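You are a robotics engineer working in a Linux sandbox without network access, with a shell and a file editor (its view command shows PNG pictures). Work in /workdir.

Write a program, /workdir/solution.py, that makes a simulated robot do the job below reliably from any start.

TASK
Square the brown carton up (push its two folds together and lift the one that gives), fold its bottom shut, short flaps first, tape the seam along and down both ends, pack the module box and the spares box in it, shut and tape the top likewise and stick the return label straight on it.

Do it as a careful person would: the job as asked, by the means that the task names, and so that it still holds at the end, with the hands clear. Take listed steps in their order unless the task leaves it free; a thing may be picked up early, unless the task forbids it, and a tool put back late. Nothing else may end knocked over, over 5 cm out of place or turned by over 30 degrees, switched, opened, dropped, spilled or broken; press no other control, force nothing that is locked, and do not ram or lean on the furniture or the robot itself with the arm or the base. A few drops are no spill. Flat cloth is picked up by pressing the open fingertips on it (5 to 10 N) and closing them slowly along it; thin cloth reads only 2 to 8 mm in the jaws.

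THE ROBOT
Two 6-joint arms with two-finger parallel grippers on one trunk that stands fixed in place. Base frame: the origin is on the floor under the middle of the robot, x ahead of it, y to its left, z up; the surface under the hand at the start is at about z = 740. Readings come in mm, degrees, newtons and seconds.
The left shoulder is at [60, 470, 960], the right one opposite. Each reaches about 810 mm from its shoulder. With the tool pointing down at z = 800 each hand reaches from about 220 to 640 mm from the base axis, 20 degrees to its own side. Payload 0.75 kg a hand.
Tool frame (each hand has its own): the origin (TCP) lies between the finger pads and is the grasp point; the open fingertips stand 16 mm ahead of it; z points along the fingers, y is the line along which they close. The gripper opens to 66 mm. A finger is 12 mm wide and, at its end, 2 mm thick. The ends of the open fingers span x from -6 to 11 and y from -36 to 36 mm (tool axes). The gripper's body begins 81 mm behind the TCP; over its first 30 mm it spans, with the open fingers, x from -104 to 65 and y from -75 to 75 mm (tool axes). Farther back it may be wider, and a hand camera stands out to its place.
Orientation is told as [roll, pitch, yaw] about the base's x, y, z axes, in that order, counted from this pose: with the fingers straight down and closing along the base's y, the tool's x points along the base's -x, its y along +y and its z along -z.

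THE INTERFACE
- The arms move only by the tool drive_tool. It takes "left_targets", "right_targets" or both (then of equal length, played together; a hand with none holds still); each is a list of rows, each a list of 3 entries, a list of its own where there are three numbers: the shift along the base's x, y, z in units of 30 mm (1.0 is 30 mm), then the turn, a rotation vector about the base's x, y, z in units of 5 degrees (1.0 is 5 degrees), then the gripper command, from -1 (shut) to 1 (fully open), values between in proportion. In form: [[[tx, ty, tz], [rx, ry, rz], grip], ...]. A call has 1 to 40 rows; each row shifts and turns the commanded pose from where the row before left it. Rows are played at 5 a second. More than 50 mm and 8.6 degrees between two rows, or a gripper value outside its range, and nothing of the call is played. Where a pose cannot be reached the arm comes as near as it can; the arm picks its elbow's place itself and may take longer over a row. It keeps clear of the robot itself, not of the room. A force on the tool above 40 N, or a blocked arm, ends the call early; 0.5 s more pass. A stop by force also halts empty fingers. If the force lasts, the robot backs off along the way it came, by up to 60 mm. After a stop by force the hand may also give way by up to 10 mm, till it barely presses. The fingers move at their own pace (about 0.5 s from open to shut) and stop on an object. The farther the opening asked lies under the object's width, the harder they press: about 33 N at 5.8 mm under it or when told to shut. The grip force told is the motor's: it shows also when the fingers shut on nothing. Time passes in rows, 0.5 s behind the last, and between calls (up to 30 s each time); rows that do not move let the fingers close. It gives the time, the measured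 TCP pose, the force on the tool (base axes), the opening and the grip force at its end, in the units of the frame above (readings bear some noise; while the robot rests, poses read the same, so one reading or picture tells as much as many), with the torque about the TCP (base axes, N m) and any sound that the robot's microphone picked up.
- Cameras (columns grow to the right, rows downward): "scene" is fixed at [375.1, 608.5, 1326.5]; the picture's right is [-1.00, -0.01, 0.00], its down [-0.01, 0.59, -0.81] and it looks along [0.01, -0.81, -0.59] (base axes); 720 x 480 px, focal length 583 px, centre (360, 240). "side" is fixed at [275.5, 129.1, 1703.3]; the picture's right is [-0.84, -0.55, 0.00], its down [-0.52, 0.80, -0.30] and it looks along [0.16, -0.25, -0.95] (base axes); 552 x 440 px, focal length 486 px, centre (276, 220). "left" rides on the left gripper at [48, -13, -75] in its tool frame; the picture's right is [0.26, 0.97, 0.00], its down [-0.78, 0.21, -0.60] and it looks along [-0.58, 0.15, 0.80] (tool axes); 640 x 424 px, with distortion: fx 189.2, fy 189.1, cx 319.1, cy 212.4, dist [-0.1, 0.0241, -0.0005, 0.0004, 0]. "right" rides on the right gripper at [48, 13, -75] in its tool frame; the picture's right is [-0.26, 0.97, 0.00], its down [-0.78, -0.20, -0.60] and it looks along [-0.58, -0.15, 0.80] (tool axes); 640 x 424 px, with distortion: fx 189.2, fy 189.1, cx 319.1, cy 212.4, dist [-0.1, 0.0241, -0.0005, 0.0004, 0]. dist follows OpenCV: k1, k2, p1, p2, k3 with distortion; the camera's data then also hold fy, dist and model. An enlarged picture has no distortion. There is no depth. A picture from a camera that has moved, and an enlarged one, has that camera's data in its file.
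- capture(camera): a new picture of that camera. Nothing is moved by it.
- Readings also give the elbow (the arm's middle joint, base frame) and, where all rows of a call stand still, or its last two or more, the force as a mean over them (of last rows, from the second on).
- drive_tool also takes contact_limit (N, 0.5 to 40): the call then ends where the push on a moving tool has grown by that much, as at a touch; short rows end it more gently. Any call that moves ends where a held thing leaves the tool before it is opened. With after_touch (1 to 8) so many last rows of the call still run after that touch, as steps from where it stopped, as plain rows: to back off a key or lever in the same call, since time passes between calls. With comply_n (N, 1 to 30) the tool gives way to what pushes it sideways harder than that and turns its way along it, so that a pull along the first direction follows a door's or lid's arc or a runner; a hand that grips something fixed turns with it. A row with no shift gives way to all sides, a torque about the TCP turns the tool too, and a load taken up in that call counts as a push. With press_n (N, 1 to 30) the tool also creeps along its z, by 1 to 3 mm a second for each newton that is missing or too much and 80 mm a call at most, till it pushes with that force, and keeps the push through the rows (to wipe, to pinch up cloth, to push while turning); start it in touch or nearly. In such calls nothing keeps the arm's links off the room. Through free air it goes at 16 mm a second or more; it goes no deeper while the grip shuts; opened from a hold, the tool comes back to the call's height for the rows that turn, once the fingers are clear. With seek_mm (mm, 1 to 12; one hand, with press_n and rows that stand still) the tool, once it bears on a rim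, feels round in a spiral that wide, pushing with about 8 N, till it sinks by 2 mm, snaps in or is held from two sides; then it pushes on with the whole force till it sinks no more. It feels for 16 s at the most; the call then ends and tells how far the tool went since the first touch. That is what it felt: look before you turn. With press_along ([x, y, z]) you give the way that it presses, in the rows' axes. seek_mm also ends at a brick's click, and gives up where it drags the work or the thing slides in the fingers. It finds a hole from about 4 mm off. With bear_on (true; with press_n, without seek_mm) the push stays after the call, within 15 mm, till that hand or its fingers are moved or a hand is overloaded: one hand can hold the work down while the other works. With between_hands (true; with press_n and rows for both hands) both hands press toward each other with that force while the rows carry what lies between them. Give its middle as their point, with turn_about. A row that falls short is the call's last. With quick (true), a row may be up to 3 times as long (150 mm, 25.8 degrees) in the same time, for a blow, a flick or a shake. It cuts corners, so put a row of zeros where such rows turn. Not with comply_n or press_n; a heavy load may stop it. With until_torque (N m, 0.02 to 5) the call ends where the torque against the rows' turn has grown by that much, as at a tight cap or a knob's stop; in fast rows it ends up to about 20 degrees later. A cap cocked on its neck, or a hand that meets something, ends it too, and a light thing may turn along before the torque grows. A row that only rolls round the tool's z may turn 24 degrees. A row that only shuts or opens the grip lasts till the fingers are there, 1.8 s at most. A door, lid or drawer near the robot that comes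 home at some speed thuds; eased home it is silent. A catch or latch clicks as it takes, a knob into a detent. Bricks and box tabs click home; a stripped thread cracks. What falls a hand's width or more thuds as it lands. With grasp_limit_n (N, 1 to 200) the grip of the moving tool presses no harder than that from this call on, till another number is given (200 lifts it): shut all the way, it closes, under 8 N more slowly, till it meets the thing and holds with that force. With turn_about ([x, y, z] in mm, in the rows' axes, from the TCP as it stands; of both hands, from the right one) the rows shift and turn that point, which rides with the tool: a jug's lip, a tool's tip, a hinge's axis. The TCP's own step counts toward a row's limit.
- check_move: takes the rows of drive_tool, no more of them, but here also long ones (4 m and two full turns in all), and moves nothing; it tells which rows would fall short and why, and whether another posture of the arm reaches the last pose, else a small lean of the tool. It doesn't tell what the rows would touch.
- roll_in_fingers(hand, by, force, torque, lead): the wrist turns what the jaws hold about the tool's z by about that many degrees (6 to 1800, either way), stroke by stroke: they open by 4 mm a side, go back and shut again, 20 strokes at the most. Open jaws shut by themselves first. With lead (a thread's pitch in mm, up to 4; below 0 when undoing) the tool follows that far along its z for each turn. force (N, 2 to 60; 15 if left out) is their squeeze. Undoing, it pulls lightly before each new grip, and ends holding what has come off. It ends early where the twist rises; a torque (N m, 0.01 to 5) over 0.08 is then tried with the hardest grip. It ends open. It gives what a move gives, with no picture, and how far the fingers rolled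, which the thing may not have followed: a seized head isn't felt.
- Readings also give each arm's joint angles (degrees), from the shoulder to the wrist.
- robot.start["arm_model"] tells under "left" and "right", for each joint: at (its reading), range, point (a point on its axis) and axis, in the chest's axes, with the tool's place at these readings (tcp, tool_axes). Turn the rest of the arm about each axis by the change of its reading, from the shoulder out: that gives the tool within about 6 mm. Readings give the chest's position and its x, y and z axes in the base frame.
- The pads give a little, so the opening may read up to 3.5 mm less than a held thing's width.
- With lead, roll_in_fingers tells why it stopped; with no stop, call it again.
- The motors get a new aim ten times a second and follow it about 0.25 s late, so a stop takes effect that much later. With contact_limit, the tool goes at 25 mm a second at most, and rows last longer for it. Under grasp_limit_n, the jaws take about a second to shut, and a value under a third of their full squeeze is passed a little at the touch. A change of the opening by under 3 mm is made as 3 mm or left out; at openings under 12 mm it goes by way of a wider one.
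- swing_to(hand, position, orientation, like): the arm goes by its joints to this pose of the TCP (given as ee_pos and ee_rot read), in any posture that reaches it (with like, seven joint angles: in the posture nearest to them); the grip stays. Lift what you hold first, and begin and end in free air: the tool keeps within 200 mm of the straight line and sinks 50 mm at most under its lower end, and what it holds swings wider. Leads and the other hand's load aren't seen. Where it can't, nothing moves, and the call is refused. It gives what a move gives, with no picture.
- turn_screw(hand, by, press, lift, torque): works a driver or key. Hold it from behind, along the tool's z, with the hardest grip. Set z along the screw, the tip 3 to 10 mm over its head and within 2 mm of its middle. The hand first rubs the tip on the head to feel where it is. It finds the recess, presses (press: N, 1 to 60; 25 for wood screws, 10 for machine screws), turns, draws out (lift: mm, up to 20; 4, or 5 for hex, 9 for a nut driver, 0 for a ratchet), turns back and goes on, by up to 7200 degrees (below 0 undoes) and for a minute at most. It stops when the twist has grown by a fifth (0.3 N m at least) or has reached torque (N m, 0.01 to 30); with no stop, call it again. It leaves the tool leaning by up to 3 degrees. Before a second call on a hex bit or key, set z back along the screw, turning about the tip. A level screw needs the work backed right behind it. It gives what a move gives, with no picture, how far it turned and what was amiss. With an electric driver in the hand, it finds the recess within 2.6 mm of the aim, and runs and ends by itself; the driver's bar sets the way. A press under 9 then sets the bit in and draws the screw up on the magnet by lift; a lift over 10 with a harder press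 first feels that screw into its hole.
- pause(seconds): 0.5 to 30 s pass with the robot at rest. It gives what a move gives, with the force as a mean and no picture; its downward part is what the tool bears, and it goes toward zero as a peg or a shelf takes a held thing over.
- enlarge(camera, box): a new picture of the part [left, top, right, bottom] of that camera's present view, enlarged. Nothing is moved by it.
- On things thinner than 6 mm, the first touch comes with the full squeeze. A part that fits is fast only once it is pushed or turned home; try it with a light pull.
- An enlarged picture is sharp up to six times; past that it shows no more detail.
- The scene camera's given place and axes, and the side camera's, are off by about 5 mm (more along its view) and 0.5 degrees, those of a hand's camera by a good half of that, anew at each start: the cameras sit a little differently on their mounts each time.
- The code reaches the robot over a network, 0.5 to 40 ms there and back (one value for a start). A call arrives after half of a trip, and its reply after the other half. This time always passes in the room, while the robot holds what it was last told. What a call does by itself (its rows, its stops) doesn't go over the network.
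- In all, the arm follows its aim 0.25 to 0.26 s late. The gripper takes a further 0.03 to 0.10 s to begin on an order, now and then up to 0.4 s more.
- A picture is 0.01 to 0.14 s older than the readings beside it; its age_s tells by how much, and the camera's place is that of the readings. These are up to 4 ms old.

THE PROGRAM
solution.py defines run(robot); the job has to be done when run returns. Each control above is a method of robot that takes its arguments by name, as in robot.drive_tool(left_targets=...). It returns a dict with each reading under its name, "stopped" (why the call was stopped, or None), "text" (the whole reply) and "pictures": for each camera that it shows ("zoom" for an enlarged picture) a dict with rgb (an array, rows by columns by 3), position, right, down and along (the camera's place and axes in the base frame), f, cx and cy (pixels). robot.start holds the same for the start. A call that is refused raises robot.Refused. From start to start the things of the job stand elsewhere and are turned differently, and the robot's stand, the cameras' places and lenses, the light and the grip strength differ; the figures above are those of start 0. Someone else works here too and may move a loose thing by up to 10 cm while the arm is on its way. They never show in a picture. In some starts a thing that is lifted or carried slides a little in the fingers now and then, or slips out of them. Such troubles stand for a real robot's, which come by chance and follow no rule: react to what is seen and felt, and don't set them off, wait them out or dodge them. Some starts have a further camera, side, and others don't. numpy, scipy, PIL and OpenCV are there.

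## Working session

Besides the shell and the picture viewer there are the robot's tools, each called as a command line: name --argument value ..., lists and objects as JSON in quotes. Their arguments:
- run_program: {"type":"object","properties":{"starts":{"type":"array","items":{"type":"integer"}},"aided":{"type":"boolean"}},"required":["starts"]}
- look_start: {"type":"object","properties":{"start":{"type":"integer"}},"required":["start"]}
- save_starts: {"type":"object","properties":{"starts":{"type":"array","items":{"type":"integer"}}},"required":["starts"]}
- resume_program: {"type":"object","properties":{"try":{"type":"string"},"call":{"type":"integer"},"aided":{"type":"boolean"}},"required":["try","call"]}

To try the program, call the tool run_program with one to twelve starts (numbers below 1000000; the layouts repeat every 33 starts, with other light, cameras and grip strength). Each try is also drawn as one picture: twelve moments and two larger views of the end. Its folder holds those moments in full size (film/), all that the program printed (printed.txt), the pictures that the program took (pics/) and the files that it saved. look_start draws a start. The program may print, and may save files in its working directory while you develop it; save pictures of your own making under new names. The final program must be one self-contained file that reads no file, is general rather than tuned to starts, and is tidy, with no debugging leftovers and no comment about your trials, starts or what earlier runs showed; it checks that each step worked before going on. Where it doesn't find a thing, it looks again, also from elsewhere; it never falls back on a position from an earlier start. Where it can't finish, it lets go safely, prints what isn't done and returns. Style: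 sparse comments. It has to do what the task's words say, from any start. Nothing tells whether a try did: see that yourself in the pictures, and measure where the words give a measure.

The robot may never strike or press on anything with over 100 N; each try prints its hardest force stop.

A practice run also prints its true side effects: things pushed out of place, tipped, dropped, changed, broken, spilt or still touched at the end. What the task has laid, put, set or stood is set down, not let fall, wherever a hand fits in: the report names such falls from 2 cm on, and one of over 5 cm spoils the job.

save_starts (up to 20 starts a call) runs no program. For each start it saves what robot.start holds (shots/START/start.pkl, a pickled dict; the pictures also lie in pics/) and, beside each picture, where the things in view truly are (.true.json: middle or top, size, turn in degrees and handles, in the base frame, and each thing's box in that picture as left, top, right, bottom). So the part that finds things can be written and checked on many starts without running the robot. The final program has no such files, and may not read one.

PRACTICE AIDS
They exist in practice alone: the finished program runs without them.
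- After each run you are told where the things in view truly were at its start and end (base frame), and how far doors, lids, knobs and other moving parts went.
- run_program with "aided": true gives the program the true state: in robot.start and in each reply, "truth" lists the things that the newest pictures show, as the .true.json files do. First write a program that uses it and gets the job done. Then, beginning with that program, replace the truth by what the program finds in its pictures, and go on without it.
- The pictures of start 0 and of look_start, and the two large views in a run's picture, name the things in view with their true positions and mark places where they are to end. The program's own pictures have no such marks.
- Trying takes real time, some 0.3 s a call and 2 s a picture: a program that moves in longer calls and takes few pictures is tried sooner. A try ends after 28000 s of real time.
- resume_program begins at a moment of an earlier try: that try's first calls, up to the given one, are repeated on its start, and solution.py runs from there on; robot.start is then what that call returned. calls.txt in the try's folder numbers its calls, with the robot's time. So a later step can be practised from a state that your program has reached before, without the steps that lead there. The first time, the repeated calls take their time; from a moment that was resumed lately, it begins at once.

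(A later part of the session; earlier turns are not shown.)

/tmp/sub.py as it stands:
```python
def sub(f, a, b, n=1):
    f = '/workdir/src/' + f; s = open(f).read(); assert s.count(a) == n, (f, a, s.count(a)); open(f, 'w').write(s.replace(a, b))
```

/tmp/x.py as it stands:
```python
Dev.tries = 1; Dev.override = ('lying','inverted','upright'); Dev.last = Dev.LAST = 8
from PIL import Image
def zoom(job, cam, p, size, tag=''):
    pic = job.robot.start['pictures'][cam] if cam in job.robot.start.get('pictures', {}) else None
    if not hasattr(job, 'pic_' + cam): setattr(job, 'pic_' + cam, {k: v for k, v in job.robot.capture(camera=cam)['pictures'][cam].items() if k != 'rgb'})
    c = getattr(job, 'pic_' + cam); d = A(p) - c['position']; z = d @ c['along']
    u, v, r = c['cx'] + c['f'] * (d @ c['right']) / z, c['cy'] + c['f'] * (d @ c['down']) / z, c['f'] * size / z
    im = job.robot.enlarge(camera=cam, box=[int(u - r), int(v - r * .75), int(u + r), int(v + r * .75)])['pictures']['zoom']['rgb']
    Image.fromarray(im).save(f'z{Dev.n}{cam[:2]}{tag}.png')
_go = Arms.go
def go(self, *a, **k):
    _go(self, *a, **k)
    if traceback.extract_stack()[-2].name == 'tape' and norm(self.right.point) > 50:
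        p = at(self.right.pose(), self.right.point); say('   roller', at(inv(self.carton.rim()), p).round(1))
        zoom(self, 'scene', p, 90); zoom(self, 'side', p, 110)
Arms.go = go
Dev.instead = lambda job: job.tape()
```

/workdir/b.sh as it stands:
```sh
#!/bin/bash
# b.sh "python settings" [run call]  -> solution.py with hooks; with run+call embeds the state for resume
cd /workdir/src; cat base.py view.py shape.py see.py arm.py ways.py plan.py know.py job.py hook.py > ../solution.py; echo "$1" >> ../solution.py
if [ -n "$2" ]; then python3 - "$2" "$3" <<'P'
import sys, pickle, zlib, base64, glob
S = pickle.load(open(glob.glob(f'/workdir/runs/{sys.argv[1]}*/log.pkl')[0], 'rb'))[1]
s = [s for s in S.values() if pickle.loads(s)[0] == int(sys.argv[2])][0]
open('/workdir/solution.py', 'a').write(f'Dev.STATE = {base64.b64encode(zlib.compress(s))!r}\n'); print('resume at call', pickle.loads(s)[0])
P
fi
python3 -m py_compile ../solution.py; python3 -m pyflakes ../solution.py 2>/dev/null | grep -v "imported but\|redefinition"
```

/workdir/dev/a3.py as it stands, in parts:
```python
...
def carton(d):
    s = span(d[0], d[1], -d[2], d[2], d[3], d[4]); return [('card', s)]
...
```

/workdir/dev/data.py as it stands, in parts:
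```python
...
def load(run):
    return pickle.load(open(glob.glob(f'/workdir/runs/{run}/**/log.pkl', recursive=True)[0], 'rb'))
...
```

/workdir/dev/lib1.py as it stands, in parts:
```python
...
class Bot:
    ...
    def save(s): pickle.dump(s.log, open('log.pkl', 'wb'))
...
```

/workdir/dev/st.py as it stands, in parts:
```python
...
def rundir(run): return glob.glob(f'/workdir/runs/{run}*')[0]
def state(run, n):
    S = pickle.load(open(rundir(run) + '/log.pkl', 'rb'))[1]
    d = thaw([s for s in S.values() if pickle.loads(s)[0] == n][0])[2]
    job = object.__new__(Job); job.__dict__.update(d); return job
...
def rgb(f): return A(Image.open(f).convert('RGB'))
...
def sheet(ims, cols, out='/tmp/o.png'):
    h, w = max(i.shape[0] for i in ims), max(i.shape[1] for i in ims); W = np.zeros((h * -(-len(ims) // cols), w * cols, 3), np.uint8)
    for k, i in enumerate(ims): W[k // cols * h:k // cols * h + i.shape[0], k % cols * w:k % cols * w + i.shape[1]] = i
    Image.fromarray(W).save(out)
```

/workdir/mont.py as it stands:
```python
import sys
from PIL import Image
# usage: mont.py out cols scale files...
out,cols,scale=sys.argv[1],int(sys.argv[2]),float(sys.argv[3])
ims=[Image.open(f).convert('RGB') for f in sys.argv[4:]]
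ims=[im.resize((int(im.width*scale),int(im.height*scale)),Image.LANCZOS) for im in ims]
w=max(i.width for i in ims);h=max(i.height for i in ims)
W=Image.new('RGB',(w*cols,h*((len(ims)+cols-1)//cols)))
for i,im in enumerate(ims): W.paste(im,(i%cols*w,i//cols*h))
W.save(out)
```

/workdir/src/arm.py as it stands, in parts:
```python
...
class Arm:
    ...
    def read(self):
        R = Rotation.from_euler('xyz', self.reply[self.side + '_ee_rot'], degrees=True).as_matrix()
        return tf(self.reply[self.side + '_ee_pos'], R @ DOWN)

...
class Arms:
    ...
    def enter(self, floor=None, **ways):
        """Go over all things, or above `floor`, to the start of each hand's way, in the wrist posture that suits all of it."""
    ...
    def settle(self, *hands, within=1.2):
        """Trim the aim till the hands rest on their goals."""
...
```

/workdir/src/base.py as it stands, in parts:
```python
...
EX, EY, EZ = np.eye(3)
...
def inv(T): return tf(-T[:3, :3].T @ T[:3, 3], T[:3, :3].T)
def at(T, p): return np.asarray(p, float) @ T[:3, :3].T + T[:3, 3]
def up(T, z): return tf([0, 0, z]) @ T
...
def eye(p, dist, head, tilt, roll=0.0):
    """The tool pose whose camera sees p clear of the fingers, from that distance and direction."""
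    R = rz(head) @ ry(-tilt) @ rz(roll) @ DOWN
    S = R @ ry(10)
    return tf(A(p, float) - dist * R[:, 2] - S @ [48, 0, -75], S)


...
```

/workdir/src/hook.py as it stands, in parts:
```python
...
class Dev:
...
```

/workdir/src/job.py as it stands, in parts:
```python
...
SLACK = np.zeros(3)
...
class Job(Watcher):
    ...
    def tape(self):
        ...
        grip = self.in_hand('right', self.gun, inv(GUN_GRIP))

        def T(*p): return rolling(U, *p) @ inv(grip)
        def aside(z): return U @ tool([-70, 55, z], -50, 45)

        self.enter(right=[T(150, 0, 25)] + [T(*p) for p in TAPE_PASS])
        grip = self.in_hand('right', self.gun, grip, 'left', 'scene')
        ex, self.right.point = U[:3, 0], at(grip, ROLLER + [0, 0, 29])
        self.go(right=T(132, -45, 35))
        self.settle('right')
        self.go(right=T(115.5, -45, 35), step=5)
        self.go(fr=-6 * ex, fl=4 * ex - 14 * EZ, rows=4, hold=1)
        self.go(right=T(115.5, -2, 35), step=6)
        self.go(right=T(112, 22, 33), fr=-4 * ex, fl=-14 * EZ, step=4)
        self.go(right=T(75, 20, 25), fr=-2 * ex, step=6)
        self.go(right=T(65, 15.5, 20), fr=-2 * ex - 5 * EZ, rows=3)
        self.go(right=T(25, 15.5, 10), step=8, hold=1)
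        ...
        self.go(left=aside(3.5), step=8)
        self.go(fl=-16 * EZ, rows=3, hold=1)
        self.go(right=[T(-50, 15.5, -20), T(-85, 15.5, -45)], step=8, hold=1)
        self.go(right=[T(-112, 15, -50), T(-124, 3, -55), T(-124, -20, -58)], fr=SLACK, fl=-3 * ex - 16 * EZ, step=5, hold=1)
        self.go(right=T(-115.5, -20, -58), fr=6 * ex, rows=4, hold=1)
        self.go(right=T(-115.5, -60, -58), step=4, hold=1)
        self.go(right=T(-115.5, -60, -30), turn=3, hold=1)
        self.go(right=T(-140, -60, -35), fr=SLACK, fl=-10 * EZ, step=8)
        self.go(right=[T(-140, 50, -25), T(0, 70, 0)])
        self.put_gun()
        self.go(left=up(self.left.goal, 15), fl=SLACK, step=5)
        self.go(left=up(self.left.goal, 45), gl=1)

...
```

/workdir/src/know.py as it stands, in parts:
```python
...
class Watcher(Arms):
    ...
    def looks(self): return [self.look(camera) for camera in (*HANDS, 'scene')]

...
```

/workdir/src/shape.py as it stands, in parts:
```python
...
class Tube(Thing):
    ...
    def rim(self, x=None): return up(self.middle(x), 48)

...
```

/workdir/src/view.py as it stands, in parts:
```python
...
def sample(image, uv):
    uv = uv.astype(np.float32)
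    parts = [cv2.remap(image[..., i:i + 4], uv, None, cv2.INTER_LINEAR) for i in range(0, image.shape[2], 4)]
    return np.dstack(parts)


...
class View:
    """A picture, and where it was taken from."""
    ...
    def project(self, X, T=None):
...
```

```bash
cd /workdir; ./L 091 437 459 | sed 's/ l \[.*| / /' | cut -c1-150; cd runs/091*; python3 /workdir/mont.py /tmp/o.png 4 0.52 z{443,444,445,446,447,448,452,453,454,455,456,457}sc.png
```

```text
[437] HELD tape gun [1 0.1 0 ] [0.4 -1.3 0.2] err centre [2 0 1] handle [3 2 1]
[438] tape:1537 r [568 -358 922] e[0 1 1] F[-13 2 -3] w21.8
[438]  roller [131.3 0.4 -43.1]
[439] tape:1538 r [568 -357 920] e[0 1 0] F[12 -1 -6] w21.8
[440] tape:1538 r [568 -359 920] e[0 0 -1] F[15 -2 -8] w21.8
[441] tape:1539 r [557 -347 917] e[0 0 -3] F[15 -2 -9] w21.8
[441]  roller [115.2 0.1 -47.5]
[442] tape:1540 r [553 -343 920] e[-4 3 0] 1d F[17 -5 -9] w22.0 heard: rip
[442]  roller [109.6 -1.7 -44.3]
[443] tape:1541 r [552 -342 960] e[-4 4 -3] 1d F[5 -3 -11] w22.0 heard: rip
[443]  roller [108.1 -3 -3.5]
[444] tape:1542 r [544 -328 992] e[-7 13 0] 3d F[8 -1 -9] w22.0 heard: rip
[444]  roller [92.9 0.4 26.5]
[445] tape:1543 r [510 -295 1004] e[-3 4 -2] 2d F[14 1 -5] w22.0
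[445]  roller [65.9 0.2 20.8]
[446] tape:1544 r [493 -280 1005] e[-4 2 -5] 1d F[13 0 -1] w22.0
[446]  roller [58.9 -4.5 12.1]
[447] tape:1545 r [446 -230 1017] e[-5 2 -6] 1d F[11 3 -2] w21.8 heard: rip
[447]  roller [17.5 -4.4 10.7]
[448] tape:1546 l [345 -134 870] e[2 3 -5] 1d F[1 -2 -7] o
[448]  roller [17.2 -4.8 10.9]
[449] tape:1547 l [374 -86 876] e[1 3 1] F[-9 10 2] w33.0
[449]  roller [17 -4.7 10.9]
[450] tape:1548 l [374 -87 846] e[1 2 3] 1d F[2 -2 5] w33.0
[450]  roller [17.2 -5.1 11.2]
[451] tape:1549 l [374 -87 845] e[1 2 2] 1d F[2 -2 22] w32.5
[451]  roller [17.1 -5.7 11.2]
[452] tape:1550 r [258 -28 1000] e[-6 3 -3] 2d F[0 -10 0] w21.8 heard: rip, rip, rip, rip, rip
[452]  roller [-92.8 -2.2 11 ]
[453] tape:1551 r [216 19 945] e[0 -2 3] 1d F[1 -11 -2] w21.8
[453]  roller [-123.8 0 -17.4]
[454] tape:1552 r [223 11 944] e[1 -4 3] 1d F[-5 20 -6] w22.0 heard: rip
[454]  roller [-110.5 0.7 -15.6]
[455] tape:1553 r [224 10 907] e[1 -4 6] 1d F[-5 6 2] w22.0 heard: rip, snap, rip
[455]  roller [-109.6 -1.6 -52 ]
[456] tape:1554 r [270 -41 956] e[-2 -2 7] 2d F[-4 16 -3] w22.5 heard: rip
[456]  roller [-111.7 0.7 -51.8]
[457] tape:1555 r [245 -13 944] e[-1 -3 1] 1d F[0 -11 -4] w22.5
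[457]  roller [-138.2 -1.3 -59.2]
[458] tape:1556 r [417 -195 1085] e[4 -3 -1] 1d F[-8 -5 -10] w22.2 heard: snap
[458]  roller [5 2 68.8]
[458] MARK put_gun
[459] put_gu:1516 r [513 -378 1048] e[30 202 237] 85d F[3 -1 -9] w22.0
```

View /tmp/o.png

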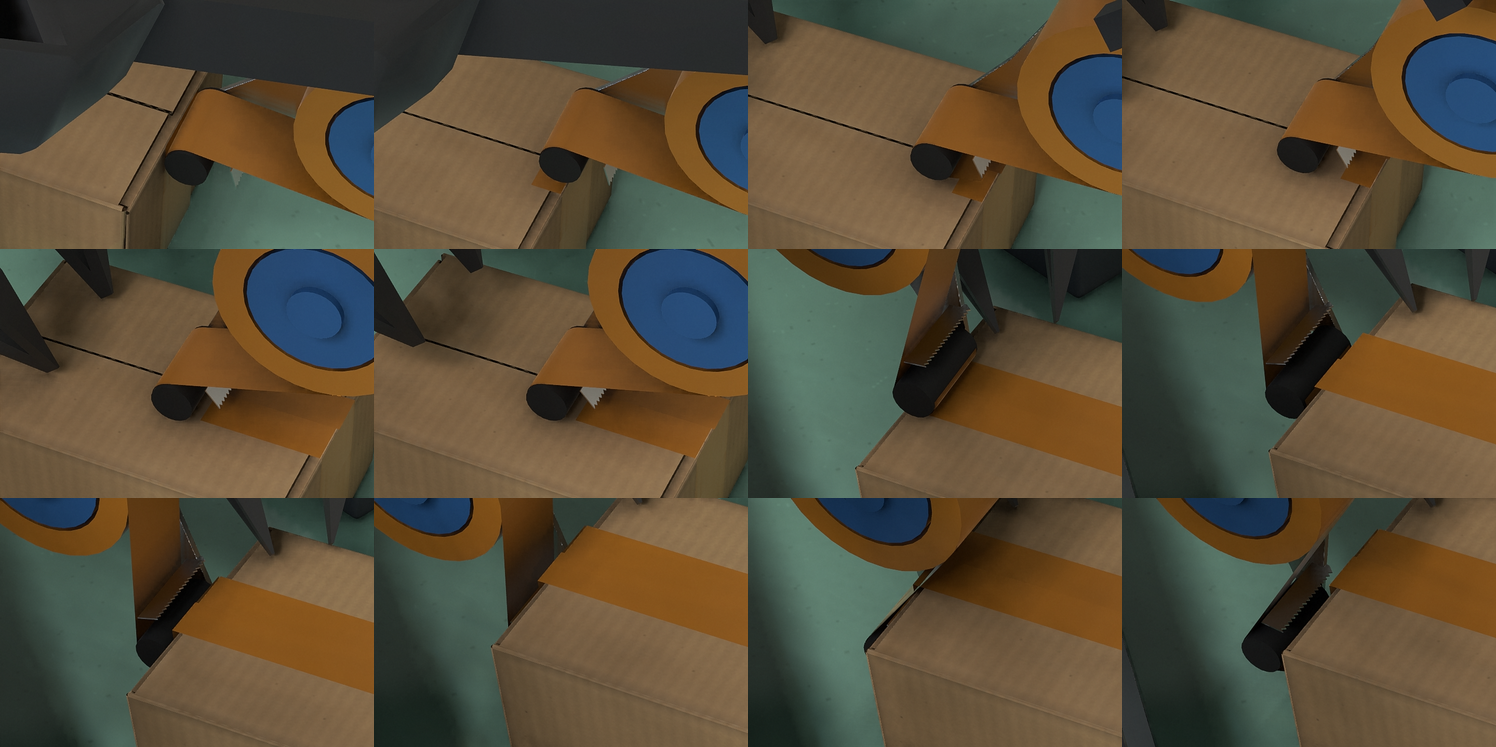

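```bash
cd /workdir; python3 - <<'E'
from PIL import Image
fs=['runs/088_start28/pics/243_left.png','runs/090_start28/pics/513_left.png','runs/090_start28/pics/541_left.png']
W=Image.new('RGB',(1500,750))
for i,f in enumerate(fs):
    im=Image.open(f).convert('RGB'); c=(310,70) if i<2 else (320,150)
    W.paste(im.crop((c[0]-90,c[1]-70,c[0]+90,c[1]+65)).resize((500,375),Image.LANCZOS),(i*500,0))
for i,n in enumerate((455,457,458)):
    W.paste(Image.open(f'runs/091_start28/z{n}si.png').resize((500,375)),(i*500,375))
W.save('/tmp/o.png')
E
```

```text
(no output)
```

View /tmp/o.png

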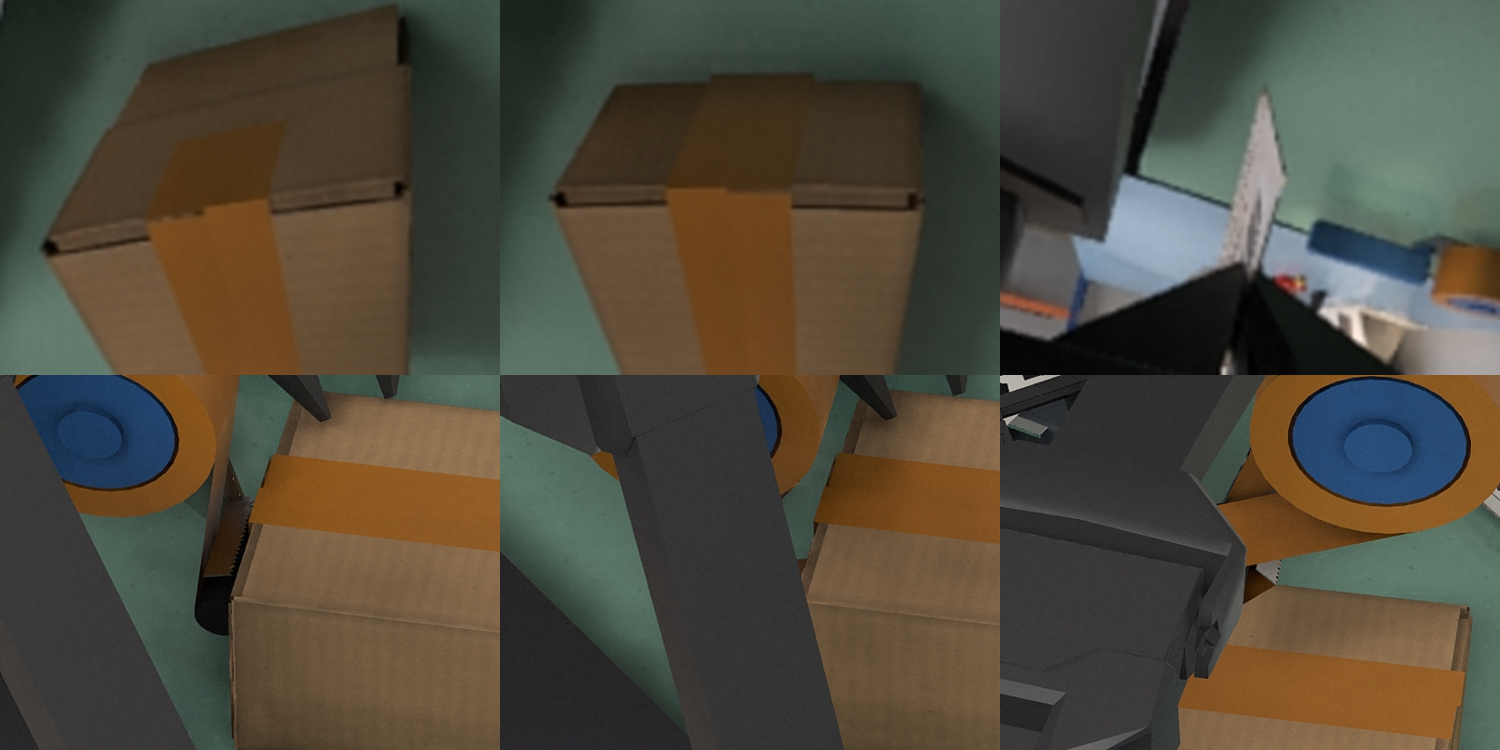

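```bash
cd /workdir; cat > /tmp/t.py <<'E'
exec(open('/workdir/dev/st.py').read())
job = state('091', 420); U = job.carton.rim()
fs = sorted(glob.glob(rundir('091') + '/pics/*zoom.png')); out = []
for n, c in ((447, (17, 11)), (452, (-93, 11)), (454, (-110, -16))):
    z = rgb(rundir('091') + f'/z{n}sc.png'); f = [f for f in fs if rgb(f).shape == z.shape and (rgb(f) == z).all()][0]
    d = json.load(open(f[:-3] + 'json')); d['rgb'] = z; v = View(d, job.scene)
    side = np.sign(at(inv(U), d['position'])[1])
    X, Z = np.meshgrid(np.linspace(-50, 50, 500) + c[0], np.linspace(60, -40, 500) + c[1])
    im = sample(z, v.project(at(U, np.dstack([X, 0 * X + side * 25, Z])))).copy()
    im = np.clip(im * 1.6, 0, 255).astype(np.uint8)
    for k in range(0, 500, 50): im[k, ::4] = im[::4, k] = 255
    out.append(im)
print(side, d['position']); sheet(out, 3)
E
python3 /tmp/t.py
```

```text
-1.0 [184.2, -731.7, 1407.4]
```

View /tmp/o.png

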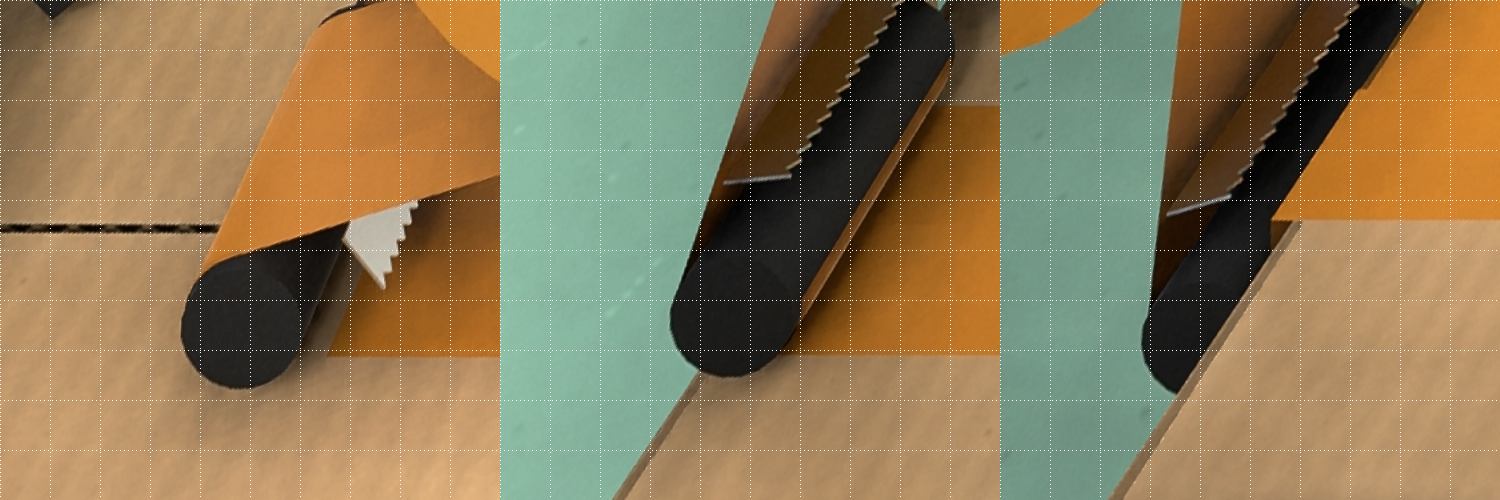

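```bash
cd /workdir/src; PYTHONPATH=/tmp python3 - <<'E'
from sub import sub
s = open('job.py').read()
i, j = s.index("        self.go(right=T(132, -45, 35))"), s.index("        self.go(right=[T(-140, 50, -25), T(0, 70, 0)])")
s = s[:i] + '''        self.go(right=T(132, -40, 35))
        self.settle('right')
        self.go(right=T(115, -40, 35), step=5)
        self.go(fr=-6 * ex, fl=4 * ex - 14 * EZ, rows=4, hold=1)
        self.go(right=T(115, -4, 35), step=6)
        self.go(right=T(114, 22, 30), fr=SLACK, fl=-14 * EZ, step=4)
        self.go(right=[T(92, 22, 22), T(90, 12, 20)], step=6)
        self.go(fr=-7 * EZ, rows=3, hold=1)
        self.go(right=T(25, 12, 10), fr=-2 * ex - 7 * EZ, step=8, hold=1)
        self.go(left=up(self.left.goal, 30), fl=SLACK, step=10)
        self.go(left=aside(35), gl=0)
        self.go(left=aside(3.5), step=8)
        self.go(fl=-16 * EZ, rows=3, hold=1)
        self.go(right=[T(-50, 12, -20), T(-92, 12, -45)], step=8, hold=1)
        self.go(right=[T(-112, 15, -50), T(-124, 3, -55), T(-124, -14, -58)], fr=SLACK, fl=-3 * ex - 16 * EZ, step=5, hold=1)
        self.go(right=T(-115, -14, -58), fr=6 * ex, rows=4, hold=1)
        for z in range(-20, -63, -7): self.go(right=T(-115, z, -58), step=4, hold=1)
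        for x in (-125, -140, -155, -170): self.go(right=T(x, -62, -58), fr=SLACK, step=5, hold=1)
''' + s[j:]
open('job.py', 'w').write(s)
E
cd ..; sed -i "s/zoom(self, 'scene', p, 90); zoom(self, 'side', p, 110)/zoom(self, 'scene', p, 90)/" /tmp/x.py; cat >> /tmp/x.py <<'E'
def both(job):
    job.tape(); U = job.carton.rim()
    job.enter(left=[eye(at(U, [-104, 0, -45]), 200, -46, 60)], right=[eye(at(U, [104, 0, -45]), 220, 100, 45)]); job.looks()
Dev.instead = both
E
./b.sh "$(cat /tmp/x.py)" 090 420
```

```text
resume at call 420
```

resume_program --try "090_start28" --call 420 --aided true

```text
start 28: the program ran to its end; ended at 968 s after 89 calls; force stops 0; side effects: none; picture: runs/092_start28/film.png
truly, at the start (base frame, mm): brown carton middle [359.0, -160.0, 742.0], turned -90.0 degrees; module box middle [288.0, 29.0, 755.0], turned 1.0 degrees; brown carton inside top [317.0, -160.0, 813.0], turned -90.0 degrees; spares box middle [296.0, 159.0, 756.0], turned -97.0 degrees; return label middle [446.0, 105.0, 815.0], turned -68.0 degrees; label feeder middle [477.0, 117.0, 777.0], turned -68.0 degrees; brown carton back wall middle [358.0, -300.0, 751.0], turned to 178.0 degrees (shut 90.0, open 0.0); brown carton left wall middle [359.0, -130.0, 748.0], turned to 2.0 degrees (shut 90.0, open 0.0); brown carton back bottom flap middle [274.0, -300.0, 751.0], turned to 0.0 degrees (shut 90.0, open 0.0); brown carton back top flap middle [442.0, -301.0, 751.0], turned to 0.0 degrees (shut 90.0, open 0.0); brown carton right wall middle [358.0, -330.0, 744.0], turned to 2.0 degrees (shut 90.0, open 0.0); brown carton front bottom flap middle [275.0, -160.0, 742.0], turned to 0.0 degrees (shut 90.0, open 0.0); brown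 carton left bottom flap middle [279.0, -130.0, 748.0], turned to 0.0 degrees (shut 90.0, open 0.0); power socket middle [325.0, 310.0, 749.0], turned 3.0 degrees; guide pin middle [390.0, 310.0, 753.0], turned -87.0 degrees; brown carton front top flap middle [443.0, -161.0, 742.0], turned to 0.0 degrees (shut 90.0, open 0.0)
truly, at the end (base frame, mm): brown carton middle [432.0, -126.0, 790.0], turned -46.0 degrees; return label middle [446.0, 105.0, 815.0], turned -68.0 degrees; brown carton left wall middle [309.0, -102.0, 790.0], turned to 90.6 degrees (shut 90.0, open 0.0); brown carton left top flap middle [334.0, -128.0, 834.0], turned to 90.0 degrees (shut 90.0, open 0.0); brown carton right top flap middle [427.0, -222.0, 834.0], turned to 90.0 degrees (shut 90.0, open 0.0); brown carton right wall middle [451.0, -248.0, 790.0], turned to 90.6 degrees (shut 90.0, open 0.0); brown carton back top flap middle [354.0, -200.0, 838.0], turned to 90.2 degrees (shut 90.0, open 0.0); brown carton front top flap middle [407.0, -150.0, 838.0], turned to 90.3 degrees (shut 90.0, open 0.0); brown carton back wall middle [328.0, -224.0, 790.0], turned to 89.4 degrees (shut 90.0, open 0.0); blue tape gun middle [515.0, -560.0, 769.0], turned 6.0 degrees; label feeder middle [477.0, 117.0, 777.0], turned -68.0 degrees; leaflet middle [729.0, -167.0, 873.0], turned -96.0 degrees; power socket middle [325.0, 310.0, 749.0], turned 3.0 degrees; guide pin middle [446.0, 318.0, 753.0], turned -95.0 degrees; capacitor middle [320.0, 365.0, 753.0], turned -95.0 degrees
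truly, parts that move: brown carton back wall turns from 90 (shut) to 0 (open) degrees: 178 at the start, 89.2 to 178 on the way, 89.4 at the end; brown carton left wall turns from 90 (shut) to 0 (open) degrees: 2 at the start, 2 to 90.8 on the way, 90.6 at the end; brown carton back bottom flap turns from 90 (shut) to 0 (open) degrees: 0 at the start, 0 to 90 on the way, 90 at the end; brown carton back top flap turns from 90 (shut) to 0 (open) degrees: 0 at the start, 0 to 90.3 on the way, 90.2 at the end; brown carton right wall turns from 90 (shut) to 0 (open) degrees: 2 at the start, 2 to 90.8 on the way, 90.6 at the end; brown carton front bottom flap turns from 90 (shut) to 0 (open) degrees: 0 at the start, 0 to 0 on the way, 0 at the end; brown carton left bottom flap turns from 90 (shut) to 0 (open) degrees: 0 at the start, 0 to 0 on the way, 0 at the end; brown carton front top flap turns from 90 (shut) to 0 (open) degrees: 0 at the start, 0 to 90.3 on the way, 90.3 at the end
```

```bash
cd /workdir; ./L 092 440 490 | sed 's/ l \[.*| / /; s/tape:[0-9]* //' | grep -v "put_gu" | awk '{printf "%s%s", $0, (/roller/ ? "\n" : " ")}' | sed 's/r \[[-0-9 ]*\] e/e/; s/\[[0-9]*\]  roller//' | cut -c1-130; cd runs/092*; python3 /workdir/mont.py /tmp/o.png 2 1.1 $(ls pics/*left.png | tail -1) $(ls pics/*right.png | tail -1)
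```

```text
[440] e[-1 0 -4] F[16 -1 -7] w21.8 [441] r [566 -358 922] e[-1 0 -2] F[4 0 -9] w21.8 [442] r [554 -347 922] e[-1 -1 -2] F[17 -2 -8
[443] e[-4 2 0] 1d F[13 -4 -6] w22.0 heard: rip  [109.5 -2.6 -39.2]
[444] e[-5 4 -2] 1d F[5 -4 -11] w22.0 heard: rip  [108 -2.7 -4.8]
[445] e[0 0 -2] F[16 -2 -4] w22.0  [114.1 0.4 20.6]
[446] e[1 -2 1] 1d F[14 0 -2] w22.0  [92.5 0.9 12.6]
[447] e[1 -5 -2] 1d F[12 1 2] w22.0 heard: rip  [95.8 -1.6 9.1]
[448] e[-3 0 -4] 1d F[11 3 2] w22.0 heard: rip, rip  [21.4 -4.9 8.8]
[449] l [343 -134 870] e[0 3 -5] 1d F[3 -7 -6] o  [21 -4.9 8.8]
[450] l [376 -87 875] e[3 2 1] 1d F[-9 9 1] w33.0  [20.9 -5 8.8]
[451] l [375 -87 846] e[2 2 3] 1d F[0 0 6] w33.0  [20.6 -5.3 9 ]
[452] l [374 -87 845] e[2 2 2] 1d F[2 -3 22] w32.5  [20.4 -5.5 9 ]
[453] e[-13 5 -8] 3d F[0 -10 -5] w22.0 heard: rip, rip, rip, rip, rip  [-112 -5.1 -1.2]
[454] e[1 -1 4] 1d F[3 -14 -3] w21.8  [-123 1.3 -10.6]
[455] e[2 -4 3] 1d F[-5 19 -7] w22.0 heard: rip  [-109.6 0.2 -9.4]
[456] e[2 -4 7] 1d F[-5 5 2] w22.0  [-108.8 0.4 -11.6]
[457] e[2 -4 7] 1d F[-4 4 1] w22.0 heard: rip  [-108.7 0.2 -18 ]
[458] e[2 -5 6] 1d F[-5 3 2] w22.0  [-108.5 0.2 -26.4]
[459] e[2 -4 7] 1d F[-6 6 2] w22.0  [-108.4 0.2 -31.7]
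[460] e[2 -4 8] 1d F[-5 6 2] w22.0 heard: rip  [-108.5 0.7 -38 ]
[461] e[2 -4 8] 1d F[-4 3 1] w22.0 heard: snap, rip  [-108.4 0.4 -45.1]
[462] e[2 -5 7] 1d F[-5 4 2] w22.0  [-107.9 0.5 -53 ]
[463] e[0 -3 3] 1d F[1 -13 -1] w22.0 heard: rip  [-122.5 0.2 -58.3]
[464] e[1 -1 4] 1d F[2 -14 -2] w22.0  [-139 2.8 -58.5]
[465] e[1 -1 3] 1d F[3 -15 -2] w22.0  [-153.6 2.9 -59.2]
[466] e[1 -2 4] 1d F[3 -16 -1] w22.0  [-168.6 1.9 -58.2]
[467] e[2 -2 0] 1d F[-8 -5 -9] w22.0 heard: snap  [3.2 2 69.7]
[474] l [373 -86 854] e[1 3 -4] F[1 -1 -6] w33.0 [475] l [374 -87 898] e[1 2 -5] F[2 -2 -6] o [476] both:1886 e[52 -56 2] 106d F[-
```

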